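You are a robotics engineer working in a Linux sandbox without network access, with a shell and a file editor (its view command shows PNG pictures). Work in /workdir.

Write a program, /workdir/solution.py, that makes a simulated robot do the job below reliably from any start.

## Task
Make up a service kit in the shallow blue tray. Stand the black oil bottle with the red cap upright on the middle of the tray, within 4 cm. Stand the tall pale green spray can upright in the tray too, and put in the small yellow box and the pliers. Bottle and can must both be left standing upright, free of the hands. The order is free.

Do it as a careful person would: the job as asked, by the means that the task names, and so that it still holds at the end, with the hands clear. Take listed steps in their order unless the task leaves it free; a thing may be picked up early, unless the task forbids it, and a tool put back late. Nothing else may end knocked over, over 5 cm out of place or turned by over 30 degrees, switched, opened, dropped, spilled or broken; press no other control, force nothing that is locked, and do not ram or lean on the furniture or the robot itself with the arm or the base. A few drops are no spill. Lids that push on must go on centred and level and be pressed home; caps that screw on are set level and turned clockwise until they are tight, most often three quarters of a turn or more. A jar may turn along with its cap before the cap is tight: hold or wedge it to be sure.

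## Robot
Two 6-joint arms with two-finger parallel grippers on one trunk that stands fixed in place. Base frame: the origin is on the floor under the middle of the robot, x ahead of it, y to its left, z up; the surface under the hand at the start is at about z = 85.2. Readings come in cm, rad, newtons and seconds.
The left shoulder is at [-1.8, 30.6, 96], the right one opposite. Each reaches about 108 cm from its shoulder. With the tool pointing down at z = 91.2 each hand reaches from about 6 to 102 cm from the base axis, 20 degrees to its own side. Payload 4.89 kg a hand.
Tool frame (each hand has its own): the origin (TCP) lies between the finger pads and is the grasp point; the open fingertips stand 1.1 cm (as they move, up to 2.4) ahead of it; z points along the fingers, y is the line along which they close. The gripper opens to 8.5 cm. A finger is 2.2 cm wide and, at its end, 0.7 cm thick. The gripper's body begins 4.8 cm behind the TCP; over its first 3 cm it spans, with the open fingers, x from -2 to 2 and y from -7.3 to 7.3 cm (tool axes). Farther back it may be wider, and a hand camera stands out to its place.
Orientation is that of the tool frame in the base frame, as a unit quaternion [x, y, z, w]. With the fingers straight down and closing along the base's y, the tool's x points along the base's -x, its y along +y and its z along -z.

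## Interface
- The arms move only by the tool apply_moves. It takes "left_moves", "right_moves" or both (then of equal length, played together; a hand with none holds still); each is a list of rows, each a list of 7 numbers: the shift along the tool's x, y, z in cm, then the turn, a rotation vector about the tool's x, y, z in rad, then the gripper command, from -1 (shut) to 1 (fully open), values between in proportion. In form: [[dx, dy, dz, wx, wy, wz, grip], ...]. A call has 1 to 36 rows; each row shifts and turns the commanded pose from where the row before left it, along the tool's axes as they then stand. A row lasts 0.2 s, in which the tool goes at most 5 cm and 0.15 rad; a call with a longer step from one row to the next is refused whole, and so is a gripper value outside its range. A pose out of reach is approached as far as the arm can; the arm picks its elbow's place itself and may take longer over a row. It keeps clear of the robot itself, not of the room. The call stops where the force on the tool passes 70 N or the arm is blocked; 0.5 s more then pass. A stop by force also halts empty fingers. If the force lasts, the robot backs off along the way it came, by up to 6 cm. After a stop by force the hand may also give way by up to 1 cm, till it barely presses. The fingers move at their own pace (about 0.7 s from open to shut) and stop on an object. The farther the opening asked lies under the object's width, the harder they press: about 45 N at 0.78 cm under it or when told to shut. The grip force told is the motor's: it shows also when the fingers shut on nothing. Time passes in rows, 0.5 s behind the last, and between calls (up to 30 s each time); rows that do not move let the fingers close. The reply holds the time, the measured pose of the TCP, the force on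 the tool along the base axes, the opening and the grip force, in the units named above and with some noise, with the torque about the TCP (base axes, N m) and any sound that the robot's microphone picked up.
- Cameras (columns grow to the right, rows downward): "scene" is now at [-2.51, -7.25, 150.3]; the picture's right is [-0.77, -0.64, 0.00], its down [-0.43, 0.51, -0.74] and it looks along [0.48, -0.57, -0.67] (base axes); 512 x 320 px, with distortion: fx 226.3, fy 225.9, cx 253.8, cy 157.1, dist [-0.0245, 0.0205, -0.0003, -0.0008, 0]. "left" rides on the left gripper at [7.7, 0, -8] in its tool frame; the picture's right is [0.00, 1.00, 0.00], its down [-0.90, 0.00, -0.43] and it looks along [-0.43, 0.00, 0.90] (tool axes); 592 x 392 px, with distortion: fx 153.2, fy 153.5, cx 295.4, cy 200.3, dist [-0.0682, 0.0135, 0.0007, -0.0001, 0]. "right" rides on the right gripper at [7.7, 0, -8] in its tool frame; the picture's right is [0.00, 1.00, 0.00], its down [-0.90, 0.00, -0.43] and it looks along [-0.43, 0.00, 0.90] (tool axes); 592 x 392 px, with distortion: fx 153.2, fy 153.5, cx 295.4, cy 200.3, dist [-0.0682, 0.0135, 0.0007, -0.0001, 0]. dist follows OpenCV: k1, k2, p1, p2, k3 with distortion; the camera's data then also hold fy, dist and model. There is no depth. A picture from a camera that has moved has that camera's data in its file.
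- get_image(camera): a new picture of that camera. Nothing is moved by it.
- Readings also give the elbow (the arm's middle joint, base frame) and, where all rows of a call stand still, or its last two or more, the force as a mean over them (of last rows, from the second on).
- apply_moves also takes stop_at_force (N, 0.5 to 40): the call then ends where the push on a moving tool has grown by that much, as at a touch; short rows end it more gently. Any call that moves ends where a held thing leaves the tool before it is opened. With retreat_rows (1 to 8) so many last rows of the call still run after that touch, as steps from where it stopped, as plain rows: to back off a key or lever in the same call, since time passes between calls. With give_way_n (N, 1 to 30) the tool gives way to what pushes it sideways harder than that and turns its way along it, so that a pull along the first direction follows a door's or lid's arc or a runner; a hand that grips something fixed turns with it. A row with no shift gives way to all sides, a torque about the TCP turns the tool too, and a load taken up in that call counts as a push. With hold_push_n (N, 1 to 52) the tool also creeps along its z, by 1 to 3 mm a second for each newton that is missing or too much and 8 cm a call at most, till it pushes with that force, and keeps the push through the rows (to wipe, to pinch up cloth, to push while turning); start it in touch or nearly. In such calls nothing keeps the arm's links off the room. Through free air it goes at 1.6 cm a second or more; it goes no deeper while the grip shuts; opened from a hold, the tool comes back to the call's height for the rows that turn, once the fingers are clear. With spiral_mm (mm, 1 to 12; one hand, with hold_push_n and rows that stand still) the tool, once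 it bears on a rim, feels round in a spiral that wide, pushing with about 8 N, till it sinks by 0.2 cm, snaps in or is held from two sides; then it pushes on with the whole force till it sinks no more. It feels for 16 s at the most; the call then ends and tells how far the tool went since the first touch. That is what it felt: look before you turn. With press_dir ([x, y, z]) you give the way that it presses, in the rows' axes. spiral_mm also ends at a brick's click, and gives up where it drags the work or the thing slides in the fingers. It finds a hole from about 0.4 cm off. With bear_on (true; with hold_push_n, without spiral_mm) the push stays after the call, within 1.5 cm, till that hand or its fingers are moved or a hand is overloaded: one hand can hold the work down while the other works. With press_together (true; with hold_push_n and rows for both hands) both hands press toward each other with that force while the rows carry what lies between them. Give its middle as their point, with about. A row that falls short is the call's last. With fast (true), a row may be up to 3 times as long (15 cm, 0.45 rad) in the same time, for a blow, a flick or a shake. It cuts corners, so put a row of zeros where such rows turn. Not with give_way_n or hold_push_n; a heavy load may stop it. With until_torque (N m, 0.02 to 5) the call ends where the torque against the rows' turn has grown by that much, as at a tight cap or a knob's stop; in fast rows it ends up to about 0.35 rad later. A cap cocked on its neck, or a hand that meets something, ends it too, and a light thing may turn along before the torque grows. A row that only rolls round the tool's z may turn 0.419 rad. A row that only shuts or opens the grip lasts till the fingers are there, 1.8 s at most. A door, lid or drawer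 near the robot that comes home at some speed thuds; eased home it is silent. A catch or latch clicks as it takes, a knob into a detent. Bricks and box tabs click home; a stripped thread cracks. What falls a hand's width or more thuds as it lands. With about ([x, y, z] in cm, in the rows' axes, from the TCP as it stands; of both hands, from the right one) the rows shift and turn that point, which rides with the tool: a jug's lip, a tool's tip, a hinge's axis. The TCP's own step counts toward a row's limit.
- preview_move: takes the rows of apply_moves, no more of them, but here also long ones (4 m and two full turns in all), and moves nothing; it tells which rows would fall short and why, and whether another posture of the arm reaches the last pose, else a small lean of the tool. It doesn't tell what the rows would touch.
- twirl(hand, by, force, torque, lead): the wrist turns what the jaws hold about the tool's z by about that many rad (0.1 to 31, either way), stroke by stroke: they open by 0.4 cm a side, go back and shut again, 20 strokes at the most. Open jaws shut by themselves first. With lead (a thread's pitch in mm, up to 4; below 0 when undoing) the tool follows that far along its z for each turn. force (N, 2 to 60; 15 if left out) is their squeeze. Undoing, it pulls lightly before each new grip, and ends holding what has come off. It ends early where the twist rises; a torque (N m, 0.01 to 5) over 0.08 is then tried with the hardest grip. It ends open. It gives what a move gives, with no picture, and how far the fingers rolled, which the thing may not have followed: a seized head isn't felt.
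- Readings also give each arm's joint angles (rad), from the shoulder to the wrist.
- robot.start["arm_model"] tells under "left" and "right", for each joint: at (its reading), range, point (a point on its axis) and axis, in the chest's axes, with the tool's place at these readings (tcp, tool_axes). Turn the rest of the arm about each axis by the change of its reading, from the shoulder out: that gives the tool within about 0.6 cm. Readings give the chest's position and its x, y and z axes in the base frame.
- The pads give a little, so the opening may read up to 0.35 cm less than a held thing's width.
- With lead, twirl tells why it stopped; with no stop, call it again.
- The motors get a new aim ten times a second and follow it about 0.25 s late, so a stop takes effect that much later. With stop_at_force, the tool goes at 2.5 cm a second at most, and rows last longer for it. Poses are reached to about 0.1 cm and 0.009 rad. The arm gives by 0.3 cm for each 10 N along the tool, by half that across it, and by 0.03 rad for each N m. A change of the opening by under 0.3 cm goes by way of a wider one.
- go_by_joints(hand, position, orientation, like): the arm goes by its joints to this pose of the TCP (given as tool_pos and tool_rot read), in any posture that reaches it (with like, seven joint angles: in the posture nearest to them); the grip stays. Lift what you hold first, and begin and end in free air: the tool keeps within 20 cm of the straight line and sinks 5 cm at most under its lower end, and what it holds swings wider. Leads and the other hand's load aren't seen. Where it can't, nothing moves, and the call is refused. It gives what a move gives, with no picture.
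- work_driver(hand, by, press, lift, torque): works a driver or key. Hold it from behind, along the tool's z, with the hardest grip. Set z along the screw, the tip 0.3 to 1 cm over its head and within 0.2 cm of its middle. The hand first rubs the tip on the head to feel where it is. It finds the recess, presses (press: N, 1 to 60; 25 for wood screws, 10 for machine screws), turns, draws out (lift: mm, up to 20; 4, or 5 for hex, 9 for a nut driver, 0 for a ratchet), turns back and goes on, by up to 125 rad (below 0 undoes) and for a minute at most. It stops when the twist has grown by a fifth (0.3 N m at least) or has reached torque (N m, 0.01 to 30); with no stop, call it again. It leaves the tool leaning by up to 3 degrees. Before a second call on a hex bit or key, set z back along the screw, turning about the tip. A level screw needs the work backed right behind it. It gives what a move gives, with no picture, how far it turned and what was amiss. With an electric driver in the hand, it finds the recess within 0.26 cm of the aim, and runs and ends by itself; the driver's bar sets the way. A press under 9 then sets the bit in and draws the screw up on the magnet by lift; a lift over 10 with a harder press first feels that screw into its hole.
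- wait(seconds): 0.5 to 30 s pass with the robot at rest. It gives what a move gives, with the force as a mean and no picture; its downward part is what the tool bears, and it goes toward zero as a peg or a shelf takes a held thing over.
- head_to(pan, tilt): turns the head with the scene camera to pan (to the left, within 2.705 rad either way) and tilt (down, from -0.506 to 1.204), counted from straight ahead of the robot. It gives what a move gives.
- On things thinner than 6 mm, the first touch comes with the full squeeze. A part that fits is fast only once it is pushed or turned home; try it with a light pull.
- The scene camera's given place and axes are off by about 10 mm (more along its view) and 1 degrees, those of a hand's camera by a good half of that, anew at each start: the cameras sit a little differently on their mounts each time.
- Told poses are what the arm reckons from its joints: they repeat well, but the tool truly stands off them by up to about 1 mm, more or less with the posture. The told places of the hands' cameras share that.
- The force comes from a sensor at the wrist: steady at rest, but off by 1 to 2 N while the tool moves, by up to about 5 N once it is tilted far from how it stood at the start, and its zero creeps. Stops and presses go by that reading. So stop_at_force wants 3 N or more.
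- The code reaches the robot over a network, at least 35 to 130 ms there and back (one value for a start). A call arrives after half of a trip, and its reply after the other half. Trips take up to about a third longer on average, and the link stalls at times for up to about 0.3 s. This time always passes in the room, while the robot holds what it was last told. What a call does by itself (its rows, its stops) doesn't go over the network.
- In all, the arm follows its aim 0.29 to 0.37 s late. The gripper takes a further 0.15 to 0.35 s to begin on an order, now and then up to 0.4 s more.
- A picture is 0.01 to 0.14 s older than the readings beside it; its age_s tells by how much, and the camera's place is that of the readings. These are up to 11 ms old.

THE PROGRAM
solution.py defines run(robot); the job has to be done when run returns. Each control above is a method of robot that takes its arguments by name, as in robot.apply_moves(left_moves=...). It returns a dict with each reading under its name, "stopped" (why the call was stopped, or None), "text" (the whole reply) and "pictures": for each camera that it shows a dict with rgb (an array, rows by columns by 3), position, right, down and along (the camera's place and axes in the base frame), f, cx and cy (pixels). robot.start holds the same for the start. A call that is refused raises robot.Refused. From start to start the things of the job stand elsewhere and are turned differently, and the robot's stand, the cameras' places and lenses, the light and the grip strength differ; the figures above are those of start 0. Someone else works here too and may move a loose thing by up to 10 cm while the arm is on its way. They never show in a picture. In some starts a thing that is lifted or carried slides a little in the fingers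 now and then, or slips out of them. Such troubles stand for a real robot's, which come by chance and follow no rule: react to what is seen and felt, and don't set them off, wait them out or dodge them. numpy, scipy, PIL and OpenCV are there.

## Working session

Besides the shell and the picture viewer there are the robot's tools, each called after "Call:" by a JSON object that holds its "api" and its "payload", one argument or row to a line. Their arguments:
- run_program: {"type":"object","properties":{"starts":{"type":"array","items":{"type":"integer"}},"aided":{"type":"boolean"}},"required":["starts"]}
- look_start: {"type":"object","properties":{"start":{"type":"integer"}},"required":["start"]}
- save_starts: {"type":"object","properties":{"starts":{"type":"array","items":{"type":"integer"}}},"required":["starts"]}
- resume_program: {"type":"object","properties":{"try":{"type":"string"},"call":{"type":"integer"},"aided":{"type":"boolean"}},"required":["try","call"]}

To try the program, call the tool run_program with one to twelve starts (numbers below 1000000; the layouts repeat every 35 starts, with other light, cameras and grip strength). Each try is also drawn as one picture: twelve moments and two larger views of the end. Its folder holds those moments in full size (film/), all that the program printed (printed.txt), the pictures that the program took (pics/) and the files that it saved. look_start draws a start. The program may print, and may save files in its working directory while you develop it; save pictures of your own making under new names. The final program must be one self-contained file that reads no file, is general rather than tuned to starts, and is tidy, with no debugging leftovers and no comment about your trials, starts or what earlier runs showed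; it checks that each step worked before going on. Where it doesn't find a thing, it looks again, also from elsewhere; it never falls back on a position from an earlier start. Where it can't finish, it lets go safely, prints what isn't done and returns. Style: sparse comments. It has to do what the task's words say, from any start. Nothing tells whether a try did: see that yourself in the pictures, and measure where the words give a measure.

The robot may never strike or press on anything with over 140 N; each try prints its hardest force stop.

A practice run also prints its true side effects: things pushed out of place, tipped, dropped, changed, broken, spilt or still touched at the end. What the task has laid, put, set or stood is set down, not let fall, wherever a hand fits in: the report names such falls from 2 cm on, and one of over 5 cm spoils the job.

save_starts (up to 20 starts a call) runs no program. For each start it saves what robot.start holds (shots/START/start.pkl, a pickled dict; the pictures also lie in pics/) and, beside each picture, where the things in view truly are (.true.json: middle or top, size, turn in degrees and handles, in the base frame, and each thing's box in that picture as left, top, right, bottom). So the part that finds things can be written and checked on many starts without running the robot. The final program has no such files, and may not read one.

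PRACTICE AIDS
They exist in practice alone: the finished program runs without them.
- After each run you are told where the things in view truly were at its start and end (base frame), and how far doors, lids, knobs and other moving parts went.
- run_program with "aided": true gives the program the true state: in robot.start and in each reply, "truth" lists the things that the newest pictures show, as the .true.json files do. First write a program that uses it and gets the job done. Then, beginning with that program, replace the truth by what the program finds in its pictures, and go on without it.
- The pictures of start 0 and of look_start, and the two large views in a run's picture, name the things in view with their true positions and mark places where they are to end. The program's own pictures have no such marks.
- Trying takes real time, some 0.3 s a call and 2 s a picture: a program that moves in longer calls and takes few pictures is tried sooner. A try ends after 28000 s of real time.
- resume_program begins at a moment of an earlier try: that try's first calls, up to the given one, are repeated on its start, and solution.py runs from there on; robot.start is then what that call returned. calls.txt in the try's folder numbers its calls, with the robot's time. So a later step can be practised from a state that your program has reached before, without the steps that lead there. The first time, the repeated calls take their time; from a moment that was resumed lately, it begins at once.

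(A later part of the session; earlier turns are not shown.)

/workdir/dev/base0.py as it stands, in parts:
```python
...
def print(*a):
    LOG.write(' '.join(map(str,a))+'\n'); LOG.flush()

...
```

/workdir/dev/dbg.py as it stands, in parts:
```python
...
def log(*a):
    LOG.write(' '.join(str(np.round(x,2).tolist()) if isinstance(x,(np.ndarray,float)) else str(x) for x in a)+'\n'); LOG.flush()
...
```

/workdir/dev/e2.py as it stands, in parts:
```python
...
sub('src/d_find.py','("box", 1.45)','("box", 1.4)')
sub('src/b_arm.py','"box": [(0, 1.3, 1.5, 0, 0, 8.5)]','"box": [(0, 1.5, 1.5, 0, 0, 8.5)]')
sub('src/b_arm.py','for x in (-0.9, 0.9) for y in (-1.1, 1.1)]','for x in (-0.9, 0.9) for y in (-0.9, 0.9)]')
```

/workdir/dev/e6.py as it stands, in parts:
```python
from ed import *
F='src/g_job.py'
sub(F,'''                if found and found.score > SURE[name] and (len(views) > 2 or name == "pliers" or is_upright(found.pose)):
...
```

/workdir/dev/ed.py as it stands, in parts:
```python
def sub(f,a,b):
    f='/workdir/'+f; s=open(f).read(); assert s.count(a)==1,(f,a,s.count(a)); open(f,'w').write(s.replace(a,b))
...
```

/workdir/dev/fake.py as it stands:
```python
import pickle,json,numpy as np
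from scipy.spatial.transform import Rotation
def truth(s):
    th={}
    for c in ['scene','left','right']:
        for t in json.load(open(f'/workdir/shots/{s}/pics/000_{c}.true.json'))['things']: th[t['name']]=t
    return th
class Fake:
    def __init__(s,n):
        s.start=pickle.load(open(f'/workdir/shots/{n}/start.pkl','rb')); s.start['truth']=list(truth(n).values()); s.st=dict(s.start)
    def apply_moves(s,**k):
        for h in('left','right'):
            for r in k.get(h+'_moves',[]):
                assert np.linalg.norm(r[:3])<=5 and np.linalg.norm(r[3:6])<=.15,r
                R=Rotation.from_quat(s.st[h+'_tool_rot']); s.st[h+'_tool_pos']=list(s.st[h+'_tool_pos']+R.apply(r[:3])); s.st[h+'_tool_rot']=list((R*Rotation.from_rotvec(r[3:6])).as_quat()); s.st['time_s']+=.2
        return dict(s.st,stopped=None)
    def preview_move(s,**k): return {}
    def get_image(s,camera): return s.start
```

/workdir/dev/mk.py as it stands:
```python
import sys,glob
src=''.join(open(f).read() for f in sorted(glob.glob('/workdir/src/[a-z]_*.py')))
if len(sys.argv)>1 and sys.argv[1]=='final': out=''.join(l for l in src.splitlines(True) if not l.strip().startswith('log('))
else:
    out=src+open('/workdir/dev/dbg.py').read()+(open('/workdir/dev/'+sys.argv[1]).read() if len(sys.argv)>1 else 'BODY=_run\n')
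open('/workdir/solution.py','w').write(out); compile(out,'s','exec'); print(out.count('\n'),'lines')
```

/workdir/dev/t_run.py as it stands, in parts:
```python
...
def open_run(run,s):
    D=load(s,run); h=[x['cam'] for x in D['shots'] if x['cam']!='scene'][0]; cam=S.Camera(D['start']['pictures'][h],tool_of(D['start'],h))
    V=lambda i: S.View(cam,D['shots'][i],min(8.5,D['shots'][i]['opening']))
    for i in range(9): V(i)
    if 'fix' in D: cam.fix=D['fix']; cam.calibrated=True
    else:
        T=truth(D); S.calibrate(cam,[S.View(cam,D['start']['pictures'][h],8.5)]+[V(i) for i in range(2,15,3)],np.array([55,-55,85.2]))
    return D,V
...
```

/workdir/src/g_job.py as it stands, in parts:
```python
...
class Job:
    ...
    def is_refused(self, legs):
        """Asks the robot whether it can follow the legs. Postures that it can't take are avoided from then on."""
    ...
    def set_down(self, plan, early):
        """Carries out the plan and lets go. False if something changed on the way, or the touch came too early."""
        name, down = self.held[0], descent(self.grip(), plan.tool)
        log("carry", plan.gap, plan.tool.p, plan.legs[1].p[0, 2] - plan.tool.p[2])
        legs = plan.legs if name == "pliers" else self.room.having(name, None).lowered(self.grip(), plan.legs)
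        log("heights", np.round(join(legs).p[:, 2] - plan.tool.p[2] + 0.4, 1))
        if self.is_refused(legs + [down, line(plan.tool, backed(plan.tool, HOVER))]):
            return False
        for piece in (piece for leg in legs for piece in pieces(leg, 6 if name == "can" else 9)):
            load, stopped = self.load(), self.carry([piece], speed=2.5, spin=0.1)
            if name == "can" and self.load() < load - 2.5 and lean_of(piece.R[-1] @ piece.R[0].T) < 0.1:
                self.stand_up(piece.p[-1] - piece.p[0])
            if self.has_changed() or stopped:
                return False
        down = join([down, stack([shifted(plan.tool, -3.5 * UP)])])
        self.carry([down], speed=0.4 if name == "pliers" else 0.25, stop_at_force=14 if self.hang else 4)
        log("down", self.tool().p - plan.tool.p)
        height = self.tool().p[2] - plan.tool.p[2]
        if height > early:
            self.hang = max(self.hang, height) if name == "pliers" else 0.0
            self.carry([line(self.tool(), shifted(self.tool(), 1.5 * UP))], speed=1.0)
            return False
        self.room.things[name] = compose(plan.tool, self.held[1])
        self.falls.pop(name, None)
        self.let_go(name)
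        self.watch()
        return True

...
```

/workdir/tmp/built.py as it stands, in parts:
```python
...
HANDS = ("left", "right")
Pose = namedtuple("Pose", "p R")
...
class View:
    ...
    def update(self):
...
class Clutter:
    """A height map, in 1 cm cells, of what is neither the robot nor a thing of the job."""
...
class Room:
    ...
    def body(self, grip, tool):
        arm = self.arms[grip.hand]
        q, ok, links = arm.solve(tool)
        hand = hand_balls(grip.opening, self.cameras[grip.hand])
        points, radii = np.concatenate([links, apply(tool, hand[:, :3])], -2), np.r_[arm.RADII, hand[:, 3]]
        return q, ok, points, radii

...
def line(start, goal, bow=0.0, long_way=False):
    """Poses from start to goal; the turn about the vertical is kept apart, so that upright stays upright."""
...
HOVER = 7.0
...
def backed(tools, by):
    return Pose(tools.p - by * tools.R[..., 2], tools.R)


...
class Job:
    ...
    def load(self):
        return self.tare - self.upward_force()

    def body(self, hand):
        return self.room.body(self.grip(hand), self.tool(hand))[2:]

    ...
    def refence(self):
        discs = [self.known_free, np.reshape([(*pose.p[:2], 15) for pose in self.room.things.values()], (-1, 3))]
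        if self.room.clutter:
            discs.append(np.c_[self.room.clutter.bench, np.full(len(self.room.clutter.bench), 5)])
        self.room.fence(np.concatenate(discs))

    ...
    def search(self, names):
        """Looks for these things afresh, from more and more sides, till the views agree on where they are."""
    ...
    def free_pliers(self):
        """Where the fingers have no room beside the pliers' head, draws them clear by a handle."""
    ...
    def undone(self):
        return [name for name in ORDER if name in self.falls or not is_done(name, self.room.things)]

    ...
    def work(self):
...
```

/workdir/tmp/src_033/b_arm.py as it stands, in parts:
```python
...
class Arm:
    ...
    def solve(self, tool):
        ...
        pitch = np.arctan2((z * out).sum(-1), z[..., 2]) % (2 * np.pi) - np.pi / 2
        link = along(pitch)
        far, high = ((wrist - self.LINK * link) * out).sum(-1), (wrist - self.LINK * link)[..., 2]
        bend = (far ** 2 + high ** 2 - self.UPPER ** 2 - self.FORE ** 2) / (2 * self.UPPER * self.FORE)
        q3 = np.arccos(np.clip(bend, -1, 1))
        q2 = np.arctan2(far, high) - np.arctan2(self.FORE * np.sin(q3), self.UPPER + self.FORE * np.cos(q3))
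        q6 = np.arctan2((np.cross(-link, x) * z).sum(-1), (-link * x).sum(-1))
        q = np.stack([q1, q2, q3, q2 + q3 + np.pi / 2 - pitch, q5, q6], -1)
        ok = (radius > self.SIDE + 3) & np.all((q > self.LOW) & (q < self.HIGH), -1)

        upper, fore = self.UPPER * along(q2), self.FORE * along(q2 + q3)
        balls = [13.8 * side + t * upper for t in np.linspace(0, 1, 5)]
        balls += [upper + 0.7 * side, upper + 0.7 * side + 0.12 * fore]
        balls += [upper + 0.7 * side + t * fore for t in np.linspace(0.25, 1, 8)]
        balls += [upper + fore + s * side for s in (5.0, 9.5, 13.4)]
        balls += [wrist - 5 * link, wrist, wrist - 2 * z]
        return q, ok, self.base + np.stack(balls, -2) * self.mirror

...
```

```bash
cd /workdir && python - <<'E'
import sys; sys.path.insert(0,'dev')
from ed import *
sub('src/g_job.py',"if self.is_refused(legs + [down, line(plan.tool, backed(plan.tool, HOVER))]):","if self.is_refused(legs + [down]):")
sub('src/b_arm.py',"""        ok = (radius > self.SIDE + 3) & np.all((q > self.LOW) & (q < self.HIGH), -1)
""","""        knuckles_free = q5 < 2.52 + 0.25 * np.sin(q6 - 1.0) ** 2
        ok = (radius > self.SIDE + 3) & np.all((q > self.LOW) & (q < self.HIGH), -1) & knuckles_free
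""")
E
python dev/mk.py; cat dev/t_plan.py dev/e10.py
```

```text
1822 lines
from t_find import *
import fake,copy
CL=pickle.load(open('/workdir/tmp/clutter.pkl','rb'))
def setup(s):
    r=fake.Fake(s); T=fake.truth(s); P=true_poses(T)
    if s==15: P['pliers']=pliers_pose(dict(centre=[90,38,0],yaw=-90))
    if s in (15,24): c=CL[s]
    else:
        c=copy.copy(CL[34]); sh=np.array([0,T['sliding vice jaw']['centre'][1]+24.3,0]); c.origin=c.origin+sh; c.bench=c.bench+sh[:2]
    j=S.Job(r); j.take_stock=lambda v:None; j.room.things=P; j.prepare(); j.room.clutter=c
    j.room.fence(np.concatenate([j.known_free,[(*p.p[:2],15) for p in P.values()],np.c_[c.bench,np.full(len(c.bench),5)]]))
    return j
def desc(t): return 'lean %3.0f dir %4.0f'%(np.degrees(np.arctan2(t.R[2,0],-t.R[2,2])),np.degrees(np.arctan2(-t.R[0,1],t.R[1,1]))+180 )
def sim(j,verbose=True):
    room=j.room; start=j.tool(); out=[]; todo=list(S.ORDER); worst=9
    while todo:
        t=time.time(); lack,n,p=S.plan_order(room,j.hand,start,todo,-1.0)
        if not p: out.append('NO PLAN %s'%todo); worst=-9; break
        todo.remove(n); g=S.Grip(j.hand,S.WIDTH[n],(n,S.compose(S.invert(p.tool),room.things[n])))
        c=S.plan_carry(room,g,S.shifted(p.tool,S.UP)); room.things[n]=S.compose(c.tool,g.held[1]); start=S.backed(c.tool,S.HOVER)
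        loc=room.things['tray'].R.T@(S.apply(room.things[n],np.array([S.MIDDLE[n]]))[0]-room.things['tray'].p); worst=min(worst,p.gap)
        out.append('%s z%.0f g%.1f l%.0f h%.0f (%.0f,%.0f) %.0fs'%(n[:3],p.tool.p[2]-85.2,p.gap,np.degrees(np.arctan2(p.tool.R[2,0],-p.tool.R[2,2])),c.legs[1].p[0,2]-c.tool.p[2],loc[0],loc[1],time.time()-t))
    return worst,' | '.join(out)
if __name__=='__main__':
    for s in map(int,sys.argv[1:]): print(s,sim(setup(s))[1],flush=True)
from t_plan import *
for s in map(int,sys.argv[1:]):
    j=setup(s); hr=S.head_room(j.room,j.hand,j.room.things['pliers']); w,t=sim(j); print(s,'hr%.1f'%hr,'w%.1f'%w,' | '.join(x if x.startswith(('can','NO')) else x[:3] for x in t.split(' | ')),flush=True)
```

```bash
cd /workdir/dev && (python e10.py $(seq 0 2 34) > ../tmp/p0.txt & python e10.py $(seq 1 2 34) > ../tmp/p1.txt; wait); sort -n ../tmp/p0.txt ../tmp/p1.txt
```

```text
0 hr3.8 w0.8 pli | box | can z13 g1.1 l72 h5 (-12,-5) 2s | bot
1 hr3.8 w0.9 pli | box | can z17 g0.9 l55 h10 (-14,2) 3s | bot
2 hr3.9 w0.6 pli | box | can z16 g0.6 l65 h5 (-14,0) 4s | bot
3 hr3.7 w1.0 pli | box | can z17 g1.7 l55 h10 (-12,2) 3s | bot
4 hr4.1 w1.0 pli | box | can z13 g1.1 l72 h5 (-12,-5) 2s | bot
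5 hr4.1 w0.5 pli | box | can z13 g0.5 l-72 h5 (10,5) 3s | bot
6 hr3.2 w0.8 box | bot | pli | can z13 g0.8 l72 h5 (-12,-5) 2s
7 hr3.6 w1.0 box | can z13 g1.6 l72 h10 (-12,2) 13s | pli | bot
8 hr3.7 w1.0 pli | box | can z13 g1.1 l72 h5 (-12,-5) 2s | bot
9 hr4.1 w0.9 pli | box | can z17 g1.0 l55 h5 (12,-5) 2s | bot
10 hr4.0 w1.1 pli | box | can z13 g1.7 l72 h10 (-12,5) 2s | bot
11 hr3.6 w1.0 pli | box | can z13 g1.1 l72 h5 (-12,-5) 2s | bot
12 hr3.2 w0.5 pli | box | can z13 g1.1 l72 h5 (-12,-5) 1s | bot
13 hr3.8 w0.3 pli | box | can z17 g1.1 l55 h5 (-12,-5) 1s | bot
14 hr4.1 w0.8 pli | box | can z13 g1.1 l72 h5 (-12,-5) 2s | bot
15 hr4.1 w0.1 can z17 g1.8 l-55 h8 (12,5) 49s | pli | bot | box
16 hr4.1 w0.6 pli | box | can z13 g0.6 l72 h5 (12,-5) 3s | bot
17 hr3.4 w0.6 pli | box | can z13 g0.6 l72 h5 (12,5) 2s | bot
18 hr1.1 w0.3 pli | box | can z13 g1.1 l72 h5 (-12,-5) 1s | bot
19 hr4.1 w1.0 pli | box | can z13 g1.1 l72 h5 (12,5) 1s | bot
20 hr3.9 w0.9 pli | box | can z13 g1.1 l72 h5 (-12,5) 3s | bot
21 hr3.4 w0.9 box | pli | can z17 g0.9 l55 h10 (-14,3) 3s | bot
22 hr3.7 w1.0 pli | box | can z17 g1.7 l55 h10 (-12,2) 2s | bot
23 hr3.8 w1.0 pli | box | can z13 g1.1 l72 h5 (-12,-5) 2s | bot
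24 hr4.0 w1.0 pli | box | can z17 g1.1 l55 h5 (-12,-5) 1s | bot
25 hr3.7 w1.0 pli | box | can z13 g1.1 l72 h5 (-12,-5) 2s | bot
26 hr3.8 w1.0 pli | box | can z13 g1.1 l72 h5 (-12,-5) 1s | bot
27 hr3.7 w0.9 pli | box | can z17 g1.1 l55 h5 (-12,-5) 2s | bot
28 hr4.1 w0.9 box | pli | can z16 g1.1 l-65 h5 (-12,-5) 2s | bot
29 hr4.1 w1.1 pli | box | can z16 g1.1 l-65 h5 (-12,-5) 1s | bot
30 hr4.1 w0.6 box | pli | can z13 g0.9 l72 h5 (12,5) 2s | bot
31 hr3.0 w1.0 pli | box | can z13 g1.1 l72 h5 (-12,-5) 2s | bot
32 hr1.8 w0.5 box | can z13 g1.1 l72 h5 (-12,-5) 4s | pli | bot
33 hr4.1 w1.0 box | pli | can z16 g1.1 l-65 h5 (12,5) 2s | bot
34 hr3.1 w0.4 can z13 g0.7 l72 h5 (-12,-5) 14s | pli | bot | box
```

```bash
cd /workdir && cat dev/x_resume.py; sed -n 90,96p runs/041_start53/calls.txt
```

```text
import types,json
from PIL import Image
class _U(pickle.Unpickler):
    def find_class(s,m,n): return globals()[n] if m=='S' else super().find_class(m,n)
def _restore(robot,run,s):
    st=pickle.load(open(f'/workdir/shots/{s}/start.pkl','rb')); now=robot.start; robot.start=st; j=Job(robot); j.hand='right'
    j.state.update({k:v for k,v in now.items() if k!='pictures'}); robot.state.update(j.state)
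    j.room.things,j.room.clutter,j.cameras['right']=_U(open(f'/workdir/tmp/rep_{run}_{s}.pkl','rb')).load(); j.refence(); j.room.resting['left']=j.body('left')
    j.prepare=j.survey=lambda:None
    def V(n,o=8.5):
        f=f'/workdir/runs/{run}_start{s}/pics/{n:03d}_right'; d=json.load(open(f+'.json')); d['rgb']=np.array(Image.open(f+'.png').convert('RGB')); return View(j.cameras['right'],d,o)
    return j,V
def BODY(robot):
    if robot.start['time_s']<200:
        j,V=_restore(robot,'033',206); j.doubted={'pliers','tray'}; j.dropped={'pliers'}
    else:
        j,V=_restore(robot,'033',203); th=j.room.things
        th['box']=j.find('box',[V(204),V(208)],th['tray'].p,25).pose; th['pliers']=j.find('pliers',[V(204),V(208)],th['tray'].p,20).pose
        pose=fit('can',th['can'],[V(186)],rounds=3,ways=ON_LEVEL[:2],trust=1.0); tool=V(190).tool
        j.held='can',compose(invert(tool),pose); v=V(192,6.4); j.apparent=compose(invert(v.tool),fit('can',shifted(pose,UP),[v],ways=ANY_WAY[:3],trust=0.3))
        j.asked['right']=0; j.tare=0
        try: j.room.things['can']=compose(j.tool(),j.held[1]); j.has_changed(j.tool().p-V(196).tool.p); j.place('can')
        except Trouble as t: log('TROUBLE',t)
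    try: j.work()
    except Trouble as t: print('Stopped',t)
    print(j.undone())
90 152.8 s apply_moves
91 152.9 s get_image
92 154.0 s apply_moves
93 155.9 s apply_moves
94 158.0 s apply_moves
95 158.3 s preview_move
96 161.0 s apply_moves
```

```bash
cd /workdir && cat > dev/x_res2.py <<'E'
def _restore(robot,run,s,i):
    D=pickle.load(open(f'/workdir/runs/{run}_start{s}/shots.pkl','rb')); now=robot.start; robot.start=D['start']; j=Job(robot); j.hand=h=D['hand']
    j.state.update({k:v for k,v in now.items() if k!='pictures'}); robot.state.update(j.state)
    for sh in D['shots'][:15]: View(j.cameras[h],sh,8.5)
    j.cameras[h].fix=D['fix']; j.cameras[h].calibrated=True
    j.room.things={n:Pose(*p) for n,p in D['shots'][i]['things'].items()}
    c=Clutter.__new__(Clutter); c.__dict__.update(D['clutter']); c.field=np.float32(c.field); j.room.clutter=c; j.refence()
    o=(set(HANDS)-{h}).pop(); j.room.resting[o]=j.body(o); j.prepare=j.survey=lambda:None
    return j
def BODY(robot):
    j=_restore(robot,'041',53,34); j.doubted={'pliers','tray'}; j.falls={'pliers':18}
    try: j.work()
    except Trouble as t: print('Stopped',t)
    print(j.undone())
E
python dev/mk.py x_res2.py
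```

```text
1835 lines
```

Call:
{"api": "resume_program", "payload": {
  "try": "041_start53",
  "call": 94,
  "aided": true
}}

```text
start 53: the program ran to its end; ended at 355 s after 139 calls; force stops 0; side effects: pliers was dropped, not set down; blue pliers was let fall 9 cm into its place; picture: runs/044_start53/film.png
truly, at the start (base frame, cm): motor oil bottle middle [42.6, -21.3, 96.3], turned 177.0 degrees; blue tray top [34.0, -48.3, 85.6], turned 92.0 degrees; parts cleaner can middle [53.6, -69.3, 95.7], turned -4.0 degrees; yellow spark plug box middle [33.5, -18.7, 89.4], turned -95.0 degrees; blue parts tray middle [34.0, -48.3, 87.1], turned 92.0 degrees; blue pliers middle [66.6, -63.0, 85.7], turned 179.0 degrees; spray button middle [53.6, -69.3, 107.6], slid to -0.0 (shut 0.0, open 0.3); lid middle [42.6, -21.3, 106.7], turned 177.0 degrees; oily rag middle [59.1, -46.2, 89.5], turned 130.0 degrees; pliers handle middle [65.0, -64.7, 85.7], turned to -0.0 degrees (shut 0.0, open 32.0); sliding vice jaw middle [63.0, -19.3, 96.0], slid to 0.8 (shut 0.0, open 8.0); vice handle middle [61.6, -10.0, 86.3], turned to 576.0 degrees (shut 0.0, open 5760.0)
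truly, at the end (base frame, cm): motor oil bottle middle [34.2, -48.2, 96.7], turned 139.0 degrees; blue tray top [34.0, -48.3, 85.6], turned 92.0 degrees; parts cleaner can middle [39.3, -60.3, 96.1], turned -3.0 degrees; yellow spark plug box middle [26.7, -35.1, 89.8], turned 91.0 degrees; blue parts tray middle [34.0, -48.3, 87.1], turned 92.0 degrees; blue pliers middle [34.1, -38.6, 86.1], turned 70.0 degrees; spray button middle [39.3, -60.3, 108.0], slid to -0.0 (shut 0.0, open 0.3); lid middle [34.2, -48.2, 107.1], turned 139.0 degrees; oily rag middle [59.1, -46.2, 89.5], turned 130.0 degrees
truly, parts that move: spray button slides from 0 (shut) to 3 (open) mm: -0 at the start, -0 to -0 on the way, -0 at the end; pliers handle turns from 0 (shut) to 32 (open) degrees: -0 at the start, -0 to 14.2 on the way, -0 at the end; sliding vice jaw slides from 0 (shut) to 80 (open) mm: 8 at the start, 8 to 8 on the way, 8 at the end; vice handle turns from 0 (shut) to 5760 (open) degrees: 576 at the start, 576 to 576 on the way, 576 at the end
[]
```

```bash
cd /workdir && grep -v '^backers\|^labels' runs/044_start53/log.txt | cut -c1-230 | head -64
```

```text
things {'tray': [34.07, -48.25, 85.2, 1.61, 0.0], 'bottle': [42.66, -21.36, 85.2, 3.04, 0.0], 'box': [33.49, -18.81, 85.2, 1.49, 0.0], 'can': [53.68, -69.06, 85.2, -0.26, 0.0], 'pliers': [31.23, -37.83, 85.6, 0.0, 0.0]}
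#2 t=162.1 apply r 10  p [32.24, -34.31, 130.62] o 8.51 F [-0.4, -0.2, -0.1] q1 -0.04  
#3 pic 0 right bottle [42.6, -21.3, 96.3] 177.0; tray [34.0, -48.3, 85.6] 92.0; can [53.6, -69.3, 95.7] -4.0; box [33.5, -18.7, 89.4] -95.0; tray [34.0, -48.3, 87.1] 92.0; pliers [27.0, -42.7, 86.1] 121.0; lid [42.6, -21.3, 106.7]
#5 t=165.6 apply r 12  p [62.69, -56.48, 129.45] o 8.51 F [-0.5, 0.7, -1.2] q1 -0.46  
#6 pic 1 right button [53.6, -69.3, 107.6] ; rag [59.1, -46.2, 89.5] 130.0
pull -1.88 (np.float64(1.7288720062765066), np.float64(1.2), array([5.79555496, 1.55291427, 0.        ]))
#8 t=170.0 apply r 13  p [30.72, -38.37, 113.05] o 4.83 F [-0.6, -0.4, -0.3] q1 -0.27  
#9 pic 2 right handle [24.7, -42.2, 86.1] ; jaw [63.0, -19.3, 96.0] 
#10 t=172.0 apply r 6  p [30.71, -38.47, 104.23] o 4.83 F [0.2, 0.0, -0.3] q1 -0.28  
#11 pic 3 right 
#12 t=174.1 apply r 6  p [30.68, -38.49, 95.18] o 4.83 F [-0.1, 0.5, 0.1] q1 -0.27  
#13 pic 4 right handle [61.6, -10.0, 86.3] 
refit pliers 1.91 [0.12, -0.1, 0.0] 0.04
#14 t=175.3 apply r 1  p [30.51, -38.37, 95.19] o 4.83 F [-0.7, -0.2, 0.4] q1 -0.27  
#15 t=179.0 apply r 10 {'stop_at_force': 6} p [30.2, -39.21, 88.16] o 4.83 F [0.0, -0.1, -0.2] q1 -0.31  
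#16 t=181.1 apply r 3  p [30.19, -39.2, 88.16] o 1.22 F [0.27, 0.39, -0.07] q1 -0.31  
#17 t=184.8 apply r 15 {'stop_at_force': 10} p [35.98, -37.67, 88.5] o 1.06 F [-0.3, -0.4, 0.1] q1 -0.2  
#18 t=186.8 apply r 3  p [35.98, -37.67, 88.5] o 3.8 F [-0.54, 0.38, -0.02] q1 -0.2  
#19 t=188.9 apply r 7  p [36.32, -36.75, 95.42] o 3.8 F [-0.5, 0.1, -0.5] q1 -0.17  
#21 t=192.3 apply r 12  p [32.61, -37.91, 125.12] o 8.47 F [0.3, 0.5, -0.6] q1 -0.15  
#22 pic 5 right pliers [33.0, -41.8, 86.1] 126.0; handle [30.0, -41.6, 86.1] 
#24 t=195.6 apply r 11  p [60.35, -57.32, 129.54] o 8.47 F [-0.4, 0.9, -0.8] q1 -0.49  
#25 pic 6 right 
options 0.0 pliers 1.58 [-0.05, -0.27, -0.96]
#27 t=202.6 apply r 12  p [31.45, -42.02, 113.04] o 4.79 F [0.1, 0.0, 0.5] q1 -0.27  
#28 pic 7 right 
#29 t=204.7 apply r 6  p [31.36, -41.99, 104.13] o 4.79 F [-0.1, -0.4, 0.4] q1 -0.27  
#30 pic 8 right 
#31 t=206.8 apply r 6  p [31.43, -42.06, 95.04] o 4.79 F [0.2, -0.2, 0.7] q1 -0.27  
#32 pic 9 right 
refit pliers 1.82 [-0.32, 0.34, 0.0] -0.03
#33 t=208.0 apply r 1  p [31.17, -41.71, 95.04] o 4.79 F [-0.5, -0.1, 0.5] q1 -0.26  
#34 t=210.3 apply r 6 {'stop_at_force': 6} p [30.98, -42.62, 91.71] o 4.79 F [-0.4, 0.4, 0.4] q1 -0.3  
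#35 pic 10 right 
refit pliers 1.84 [0.04, 0.01, 0.0] -0.0
#36 t=212.8 apply r 6 {'stop_at_force': 6} p [30.73, -43.56, 88.23] o 4.79 F [-0.7, 0.1, 0.2] q1 -0.35  
#37 pic 11 right 
refit pliers 1.84 [0.04, 0.01, 0.0] -0.0
#38 t=214.8 apply r 3  p [30.74, -43.57, 88.28] o 1.86 F [-0.66, 0.37, 1.66] q1 -0.35  
grip pliers 1.86 34.8
#39 t=216.6 apply r 5 {'stop_at_force': 25} p [30.7, -43.55, 89.2] o 1.86 F [-0.5, 0.2, -2.2] q1 -0.35  
#40 pic 12 right 
carry 2.13 [31.06, -38.07, 88.28] 13.0
heights [1.3, 3.0, 4.8, 6.5, 8.2, 9.9, 11.7, 13.4, 13.4, 13.4, 13.4, 13.4, 13.4, 13.4, 13.4, 13.4, 13.4, 13.4, 13.4, 13.4]
#42 t=218.9 apply r 7  p [30.77, -43.54, 101.35] o 1.86 F [0.4, -0.3, -2.1] q1 -0.34  
#43 pic 13 right 
#44 t=222.3 apply r 13  p [31.08, -38.06, 101.24] o 1.86 F [-0.3, 0.9, -2.5] q1 -0.25  
#45 pic 14 right 
#46 pic 15 right 
#47 t=227.9 apply r 23 {'stop_at_force': 4} p [31.13, -38.01, 93.0] o 1.86 F [-0.3, 0.9, -2.5] q1 -0.25  
#48 t=231.5 apply r 23 {'stop_at_force': 4} p [31.04, -38.15, 88.28] o 1.86 F [-0.2, 0.6, -2.0] q1 -0.25 stopped in row 15 (right hand): the force on the tool changed by as much as was asked; the commanded pose now lies on the row
down [-0.02, -0.08, -0.0]
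#49 t=233.4 apply r 3  p [31.08, -38.07, 88.29] o 3.84 F [-0.19, 0.67, -0.54] q1 -0.25  
#50 t=235.6 apply r 7  p [32.81, -37.52, 95.02] o 3.84 F [0.0, 0.1, -0.7] q1 -0.22  
#51 pic 16 right pliers [34.1, -38.6, 86.1] 70.0; handle [33.0, -36.5, 86.1] 
things {'tray': [33.85, -48.36, 85.2, 1.6, 0.0], 'bottle': [42.66, -21.36, 85.2, 3.04, 0.0], 'box': [33.49, -18.81, 85.2, 1.49, 0.0], 'can': [53.68, -69.06, 85.2, -0.26, 0.0], 'pliers': [30.52, -38.25, 85.6, -2.85, 0.0]}
options 0.0 box 0.43 [0.7, -0.06, -0.71]
#53 t=245.9 apply r 30  p [30.79, -27.97, 100.05] o 6.42 F [-0.6, 1.0, -0.9] q1 0.04  
#54 t=251.8 apply r 26  p [28.56, -18.43, 100.03] o 6.42 F [-0.7, -2.1, 0.3] q1 0.8  
#55 t=253.3 apply r 4  p [28.55, -18.44, 96.38] o 6.42 F [-0.3, -2.3, 0.4] q1 0.8  
#56 pic 17 right 
refit box 0.88 [0.21, -0.06, 0.0] 0.04
#57 t=254.4 apply r 1  p [28.78, -18.6, 96.33] o 6.42 F [-0.4, -2.4, 0.4] q1 0.77  
#58 t=256.7 apply r 6 {'stop_at_force': 6} p [31.24, -18.75, 93.83] o 6.42 F [-0.2, -2.6, 0.4] q1 0.69  
```

```bash
cd /workdir && grep -v '^backers\|^labels' runs/044_start53/log.txt | tail -n +65 | grep -n 'options\|pliers\|heard\|TROUBLE' | grep -v '^[0-9]*:things' | cut -c1-200; ls runs/044_start53; grep -h "let fall\|dropped" -r runs/*/*.txt runs/*/*.json 2>/dev/null | head; grep -l "pliers slipped" runs/*/printed.txt
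```

```text
35:options 0.0 can 1.1 [-0.82, -0.48, -0.31]
76:options 0.0 bottle 1.1 [0.04, -0.26, -0.97]
calls.txt
film
film.png
log.txt
pics
printed.txt
shots.pkl
solution.py
runs/031_start176/printed.txt
runs/033_start203/printed.txt
runs/033_start206/printed.txt
runs/033_start209/printed.txt
runs/033_start210/printed.txt
runs/041_start53/printed.txt
```

```bash
cd /workdir && python - <<'E'
s=open('dev/x_res2.py').read(); s=s[:s.index('def BODY')]
open('dev/x_res3.py','w').write(s+'''def BODY(robot):
    j=_restore(robot,'041',53,34); j.doubted={'pliers','tray'}; j.falls={'pliers':18}
    j.search(j.doubted); j.free_pliers()
''')
E
python dev/mk.py x_res3.py
```

```text
1833 lines
```

Call:
{"api": "resume_program", "payload": {
  "try": "041_start53",
  "call": 94,
  "aided": true
}}

```text
start 53: the program ran to its end; ended at 195 s after 25 calls; force stops 0; side effects: pliers was dropped, not set down; blue pliers was let fall 9 cm into its place; picture: runs/045_start53/film.png
truly, at the start (base frame, cm): motor oil bottle middle [42.6, -21.3, 96.3], turned 177.0 degrees; blue tray top [34.0, -48.3, 85.6], turned 92.0 degrees; parts cleaner can middle [53.6, -69.3, 95.7], turned -4.0 degrees; yellow spark plug box middle [33.5, -18.7, 89.4], turned -95.0 degrees; blue parts tray middle [34.0, -48.3, 87.1], turned 92.0 degrees; blue pliers middle [66.6, -63.0, 85.7], turned 179.0 degrees; spray button middle [53.6, -69.3, 107.6], slid to -0.0 (shut 0.0, open 0.3); lid middle [42.6, -21.3, 106.7], turned 177.0 degrees; oily rag middle [59.1, -46.2, 89.5], turned 130.0 degrees; pliers handle middle [65.0, -64.7, 85.7], turned to -0.0 degrees (shut 0.0, open 32.0); sliding vice jaw middle [63.0, -19.3, 96.0], slid to 0.8 (shut 0.0, open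 8.0); vice handle middle [61.6, -10.0, 86.3], turned to 576.0 degrees (shut 0.0, open 5760.0)
truly, at the end (base frame, cm): motor oil bottle middle [42.6, -21.3, 96.3], turned 177.0 degrees; blue tray top [34.0, -48.3, 85.6], turned 92.0 degrees; parts cleaner can middle [53.6, -69.3, 95.7], turned -4.0 degrees; yellow spark plug box middle [33.5, -18.7, 89.4], turned -95.0 degrees; blue parts tray middle [34.0, -48.3, 87.1], turned 92.0 degrees; blue pliers middle [33.3, -41.7, 86.1], turned 129.0 degrees; spray button middle [53.6, -69.3, 107.6], slid to -0.0 (shut 0.0, open 0.3); oily rag middle [59.1, -46.2, 89.5], turned 130.0 degrees
truly, parts that move: spray button slides from 0 (shut) to 3 (open) mm: -0 at the start, -0 to -0 on the way, -0 at the end; pliers handle turns from 0 (shut) to 32 (open) degrees: -0 at the start, -0 to 29.7 on the way, 29.7 at the end; sliding vice jaw slides from 0 (shut) to 80 (open) mm: 8 at the start, 8 to 8 on the way, 8 at the end; vice handle turns from 0 (shut) to 5760 (open) degrees: 576 at the start, 576 to 576 on the way, 576 at the end
```

```bash
cd /workdir && printf 'def run(robot):\n    robot.wait(seconds=1)\n' > solution.py
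```

```text
(no output)
```

Call:
{"api": "resume_program", "payload": {
  "try": "041_start53",
  "call": 94,
  "aided": true
}}

```text
start 53: the program ran to its end; ended at 160 s after 1 calls; force stops 0; side effects: pliers was dropped, not set down; blue pliers was let fall 17 cm into its place; picture: runs/046_start53/film.png
truly, at the start (base frame, cm): motor oil bottle middle [42.6, -21.3, 96.3], turned 177.0 degrees; blue tray top [34.0, -48.3, 85.6], turned 92.0 degrees; parts cleaner can middle [53.6, -69.3, 95.7], turned -4.0 degrees; yellow spark plug box middle [33.5, -18.7, 89.4], turned -95.0 degrees; blue parts tray middle [34.0, -48.3, 87.1], turned 92.0 degrees; blue pliers middle [66.6, -63.0, 85.7], turned 179.0 degrees; spray button middle [53.6, -69.3, 107.6], slid to -0.0 (shut 0.0, open 0.3); lid middle [42.6, -21.3, 106.7], turned 177.0 degrees; oily rag middle [59.1, -46.2, 89.5], turned 130.0 degrees; pliers handle middle [65.0, -64.7, 85.7], turned to -0.0 degrees (shut 0.0, open 32.0); sliding vice jaw middle [63.0, -19.3, 96.0], slid to 0.8 (shut 0.0, open 8.0); vice handle middle [61.6, -10.0, 86.3], turned to 576.0 degrees (shut 0.0, open 5760.0)
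truly, at the end (base frame, cm): motor oil bottle middle [42.6, -21.3, 96.3], turned 177.0 degrees; blue tray top [34.0, -48.3, 85.6], turned 92.0 degrees; parts cleaner can middle [53.6, -69.3, 95.7], turned -4.0 degrees; yellow spark plug box middle [33.5, -18.7, 89.4], turned -95.0 degrees; blue parts tray middle [34.0, -48.3, 87.1], turned 92.0 degrees; blue pliers middle [27.0, -42.7, 86.1], turned 121.0 degrees; lid middle [42.6, -21.3, 106.7], turned 177.0 degrees; pliers handle middle [24.7, -42.2, 86.1], turned to 0.0 degrees (shut 0.0, open 32.0); oily rag middle [59.1, -46.2, 89.5], turned 130.0 degrees; sliding vice jaw middle [63.0, -19.3, 96.0], slid to 0.8 (shut 0.0, open 8.0); spray button middle [53.6, -69.3, 107.6], slid to -0.0 (shut 0.0, open 0.3)
truly, parts that move: spray button slides from 0 (shut) to 3 (open) mm: -0 at the start, -0 to -0 on the way, -0 at the end; pliers handle turns from 0 (shut) to 32 (open) degrees: -0 at the start, -0 to -0 on the way, 0 at the end; sliding vice jaw slides from 0 (shut) to 80 (open) mm: 8 at the start, 8 to 8 on the way, 8 at the end; vice handle turns from 0 (shut) to 5760 (open) degrees: 576 at the start, 576 to 576 on the way, 576 at the end
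```

Call:
{"api": "resume_program", "payload": {
  "try": "041_start53",
  "call": 85,
  "aided": true
}}

```text
start 53: the program ran to its end; ended at 147 s after 1 calls; force stops 0; side effects: pliers is still touched; pliers handle is still touched; picture: runs/047_start53/film.png
truly, at the start (base frame, cm): motor oil bottle middle [42.6, -21.3, 96.3], turned 177.0 degrees; blue tray top [34.0, -48.3, 85.6], turned 92.0 degrees; parts cleaner can middle [53.6, -69.3, 95.7], turned -4.0 degrees; yellow spark plug box middle [33.5, -18.7, 89.4], turned -95.0 degrees; blue parts tray middle [34.0, -48.3, 87.1], turned 92.0 degrees; blue pliers middle [66.6, -63.0, 85.7], turned 179.0 degrees; spray button middle [53.6, -69.3, 107.6], slid to -0.0 (shut 0.0, open 0.3); lid middle [42.6, -21.3, 106.7], turned 177.0 degrees; oily rag middle [59.1, -46.2, 89.5], turned 130.0 degrees; pliers handle middle [65.0, -64.7, 85.7], turned to -0.0 degrees (shut 0.0, open 32.0); sliding vice jaw middle [63.0, -19.3, 96.0], slid to 0.8 (shut 0.0, open 8.0); vice handle middle [61.6, -10.0, 86.3], turned to 576.0 degrees (shut 0.0, open 5760.0)
truly, at the end (base frame, cm): motor oil bottle middle [42.6, -21.3, 96.3], turned 177.0 degrees; blue tray top [34.0, -48.3, 85.6], turned 92.0 degrees; parts cleaner can middle [53.6, -69.3, 95.7], turned -4.0 degrees; yellow spark plug box middle [33.5, -18.7, 89.4], turned -95.0 degrees; blue parts tray middle [34.0, -48.3, 87.1], turned 92.0 degrees; blue pliers middle [66.3, -63.8, 104.0], turned 172.0 degrees; pliers handle middle [64.4, -65.3, 104.0], turned to -0.0 degrees (shut 0.0, open 32.0); spray button middle [53.6, -69.3, 107.6], slid to -0.0 (shut 0.0, open 0.3); oily rag middle [59.1, -46.2, 89.5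], turned 130.0 degrees; flywheel cover middle [98.7, -67.6, 89.0], turned 128.0 degrees
truly, parts that move: spray button slides from 0 (shut) to 3 (open) mm: -0 at the start, -0 to -0 on the way, -0 at the end; pliers handle turns from 0 (shut) to 32 (open) degrees: -0 at the start, -0 to 0.1 on the way, -0 at the end; sliding vice jaw slides from 0 (shut) to 80 (open) mm: 8 at the start, 8 to 8 on the way, 8 at the end; vice handle turns from 0 (shut) to 5760 (open) degrees: 576 at the start, 576 to 576 on the way, 576 at the end
```

```bash
cd /workdir/dev && cat > e17.py <<'E'
from t_run import *
D,V=open_run('041',53)
ims=[cv2.resize(D['shots'][i]['rgb'][150:340,200:390,::-1],None,fx=2,fy=2,interpolation=cv2.INTER_CUBIC) for i in (19,20,21,28,29,33)]
cv2.imwrite('../tmp/a.png',np.vstack([np.hstack(ims[:3]),np.hstack(ims[3:])]))
for i in (19,20,21,28,29,30,31,32,33):
    print(i,D['shots'][i]['tool'][0],[(t['centre'],t.get('yaw'),t.get('tilt')) for t in D['shots'][i]['truth'] if t['name']=='blue pliers'])
E
python e17.py
```

```text
19 [66.49, -65.6, 87.84] [([66.6, -63.0, 85.7], 179.0, 0)]
20 [66.5, -65.61, 88.83] [([66.4, -63.0, 86.6], 179.0, 0)]
21 [66.48, -65.64, 98.32] [([66.4, -63.1, 96.1], 179.0, 1)]
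28 [66.06, -66.25, 87.95] [([66.2, -63.8, 85.7], 173.0, 0)]
29 [66.06, -66.27, 88.9] [([66.2, -63.7, 86.6], 172.0, 2)]
30 [66.08, -66.35, 106.45] [([66.3, -63.8, 104.0], 172.0, 3)]
31 [53.24, -56.65, 106.4] [([54.7, -54.6, 103.9], 142.0, 4)]
32 [42.23, -48.13, 106.41] [([44.4, -47.0, 103.7], 116.0, 7)]
33 [29.39, -38.38, 106.38] [([31.8, -38.5, 103.4], 86.0, 11)]
```

View /workdir/tmp/a.png

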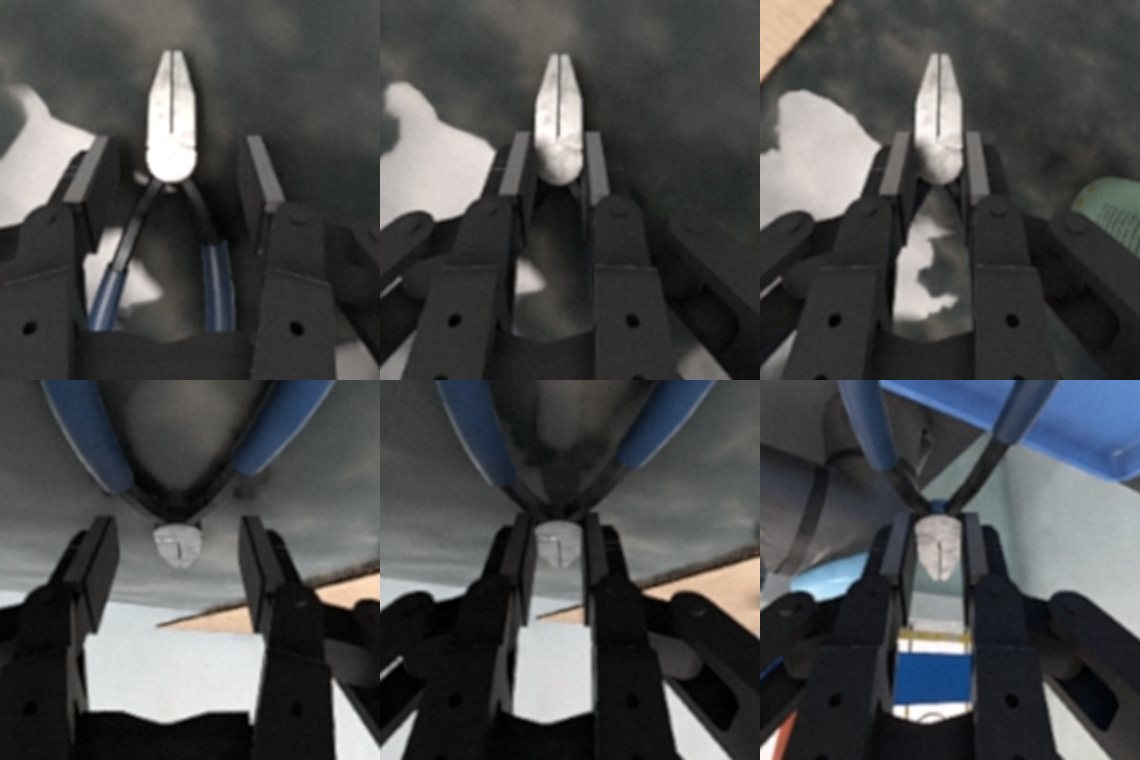

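```bash
cd /workdir && cat dev/x_pinch.py dev/x_round.py; grep -n "def tool_axes" -A8 src/a_head.py; grep -n "^HEAD\|^SLEEVES" -A3 src/*.py; cat > dev/e18.py <<'E'
import glob,re,numpy as np
for f in sorted(glob.glob('/workdir/runs/0[2-4]*/log.txt')):
    L=open(f).read().split('\n'); cur=None
    for l in L:
        m=re.match(r'options \S+ (\w+) (\S+) \[(.*)\]',l)
        if m:
            cur=dict(z=np.array(eval(m[3])),t=[],o=None) if m[1]=='pliers' else None
        if not cur: continue
        if l.startswith('grip pliers'): cur['o']=l.split()[2:]
        m=re.search(r'SLID pliers (\[.*?\]) tilt (\d+)',l)
        if m: cur['t'].append(int(m[2]))
        if cur['o'] and (l.startswith('down') or l.startswith('TROUBLE')):
            print(f.split('/')[3],'lean %2.0f'%np.degrees(np.arccos(min(1,-cur['z'][2]))),*cur['o'],cur['t'],l[:40] if 'TRO' in l else l.split()[-1]); cur=None
E
python dev/e18.py | sort -k3 -n | awk '{ if ($3>3 || $6!="[]") print }'; python dev/e18.py | awk '{print int(($3+4)/8)*8}' | sort -n | uniq -c
```

```text
def BODY(robot):
    global PINCH
    job=Job(robot); job.prepare(); job.survey(); h=job.hand
    WIDTH_=dict(WIDTH)
    for x in (-1.3,-1.9,-0.8,-2.5,-1.6):
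        PINCH=x; APPROACH['pliers']=5.4; RELEASE['pliers']=4.6
        try:
            if job.doubted: job.search(job.doubted)
            plan=plan_pick(job.room,h,job.tool(),'pliers')
            tool=job.reach_for('pliers',plan)
            job.move([line(job.tool(),tool)],speed=1.0,stop_at_force=6)
            r=robot.wait(seconds=1.0); F0,M0=np.array(r[h+'_ft_force']),np.array(r[h+'_moment'])
            job.room.things['pliers']=job.refit('pliers',job.look())
            job.set_grip(0.0); P=job.room.things['pliers']
            job.held='pliers',compose(invert(job.tool()),P); job.look(); t0=job.tool()
            log('PINCH',x,'at',(job.tool().p-P.p)@P.R,'opening',job.opening(),job.state[h+'_grip_force'])
            job.follow([line(t0,shifted(t0,UP))],speed=.5); job.look()
            job.follow([line(job.tool(),shifted(t0,14*UP))],speed=2.5); job.look()
            r=robot.wait(seconds=2.0); F,M=np.array(r[h+'_ft_force'])-F0,np.array(r[h+'_moment'])-M0
            log('LOAD',F,(M@P.R)*100,'opening',job.opening())
            for k in range(2):
                t1=Pose(t0.p+[-6,0,18],turn_z(.5)@t0.R); job.follow([line(job.tool(),t1),line(t1,shifted(t0,14*UP))],speed=2.5,spin=.1); job.look()
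            robot.wait(seconds=8.0); v=job.look(); job.droop=droop_of(job.held[1],v); log('END',job.droop,job.opening())
            job.follow([line(job.tool(),shifted(t0,0.1*UP))],speed=.8,stop_at_force=8)
            job.let_go('pliers'); job.look(); job.doubted.add('pliers')
        except Trouble as t: log('TROUBLE',t)

def BODY(robot):
    job=Job(robot); job.prepare(); ims=[]
    for pan in (2.7,1.7,-1.7,-2.7):
        robot.head_to(pan=pan,tilt=0.55); ims.append(robot.get_image(camera='scene')['pictures']['scene']['rgb'][...,::-1])
    cv2.imwrite('round.png',np.hstack(ims)); job.look()
91:def tool_axes(yaw, lean=0.0):
92-    """Fingers down with the camera toward yaw, then leaning about the line along which they close."""
93-    return turn_z(yaw) @ np.diag([1.0, -1.0, -1.0]) @ turn([0.0, lean, 0.0])
94-
95-
96-def lean_of(R):
97-    return np.arccos(np.clip(R[..., 2, 2], -1, 1))
98-
src/d_find.py:207:SLEEVES = [np.array([[-4.8, 2.1], [-5.7, 2.45], [-6.6, 2.7], [-7.5, 2.9], [-8.4, 3.05], [-9.2, 3.05], [-10, 2.95]]),
src/d_find.py-208-           np.c_[np.linspace(-3.8, -8.5, 7), np.linspace(-1.7, -1.9, 7)]]
src/d_find.py:209:HEAD = np.array([(x, y) for x in (-0.6, 0.3, 1.2, 2.1) for y in (-0.6, 0, 0.6)] + [(3, 0), (3.8, 0)])
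src/d_find.py:210:HEAD_FLANKS = np.array([(x, y) for x in (-0.6, 0.7, 2, 3.3) for y in (-1.7, 1.7)] + [(5.2, 0), (-2, 0)])
src/d_find.py-211-OVERTURNED = Pose(1.2 * UP, turn([np.pi, 0, 0]))
src/d_find.py-212-
src/d_find.py-213-
032_start173 lean  0 1.89 39.0 [5] 0.02]
041_start64 lean  0 1.88 21.1 [69, 69, 70, 70, 69, 70] 9.61]
041_start65 lean  0 1.87 23.4 [58, 58, 59, 58, 59] 8.87]
020_start15 lean  8 1.87 34.2 [] 0.03]
020_start5 lean  8 1.87 22.9 [] 9.43]
021_start2 lean  8 1.88 44.5 [] 0.03]
021_start21 lean  8 1.88 31.9 [] 0.08]
021_start21 lean  8 1.88 32.2 [] TROUBLE the pliers slipped out
021_start34 lean  8 1.89 40.6 [] 0.02]
021_start6 lean  8 1.89 41.1 [] 0.06]
022_start15 lean  8 1.87 33.7 [] 0.04]
022_start21 lean  8 1.88 31.7 [] 10.14]
022_start24 lean  8 1.88 20.4 [] 9.98]
022_start24 lean  8 1.88 20.5 [] TROUBLE the pliers slipped out
022_start24 lean  8 1.88 20.9 [] 10.06]
022_start7 lean  8 1.88 20.1 [] 9.93]
024_start121 lean  8 1.87 32.0 [] -0.03]
028_start146 lean  8 1.89 20.8 [76, 76, 76, 76, 76] 9.92]
028_start156 lean  8 1.86 43.9 [] -0.05]
031_start174 lean  8 1.88 40.7 [] 0.13]
031_start180 lean  8 1.89 26.0 [76, 76] 9.88]
031_start181 lean  8 1.89 39.4 [5, 5] 0.05]
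032_start171 lean  8 1.89 37.0 [] -0.0]
032_start180 lean  8 1.89 25.6 [52, 55, 55, 58, 58] 7.97]
035_start206 lean  8 1.88 34.1 [168, 162, 162, 162, 156, 156] 0.08]
041_start37 lean  8 1.87 26.7 [] -0.0]
041_start42 lean  8 1.86 20.9 [] -0.01]
041_start50 lean  8 1.86 27.8 [] 0.01]
041_start56 lean  8 1.88 33.9 [] 0.02]
021_start13 lean 16 1.89 37.6 [] -0.01]
021_start24 lean 16 1.88 20.4 [] 11.05]
021_start30 lean 16 1.88 38.5 [] TROUBLE the pliers slipped out
021_start30 lean 16 1.88 39.0 [] -0.0]
022_start13 lean 16 1.89 37.4 [] 0.04]
022_start2 lean 16 1.88 44.3 [] -0.02]
022_start3 lean 16 1.87 34.9 [] 0.01]
022_start30 lean 16 1.88 38.5 [] -0.02]
024_start115 lean 16 1.89 22.0 [] 9.59]
024_start117 lean 16 1.89 35.4 [] -0.02]
028_start165 lean 16 1.88 30.1 [13, 16, 22, 22, 22] 0.05]
031_start176 lean 16 1.89 36.9 [] 0.01]
031_start185 lean 16 1.89 37.5 [3] -0.0]
041_start49 lean 16 1.88 44.1 [] 0.04]
041_start59 lean 16 1.88 24.2 [70, 70, 70, 70, 70] 9.53]
044_start53 lean 16 1.86 34.8 [] -0.0]
022_start24 lean 24 1.88 20.9 [] 10.86]
024_start105 lean 24 1.89 33.9 [] 0.01]
024_start113 lean 24 1.87 25.9 [] 8.82]
024_start122 lean 24 1.86 34.9 [] 0.03]
024_start125 lean 24 1.88 24.4 [] 0.04]
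028_start140 lean 24 1.89 41.9 [] 0.01]
031_start175 lean 24 1.86 42.1 [] -0.05]
031_start183 lean 24 1.89 38.3 [18, 19, 19, 19, 19, 18] 0.07]
041_start53 lean 32 1.82 35.2 [7, 11] TROUBLE the pliers slipped out
041_start53 lean 32 1.86 35.2 [] TROUBLE the pliers slipped out
     25 0
     26 8
     16 16
      8 24
      2 32
```

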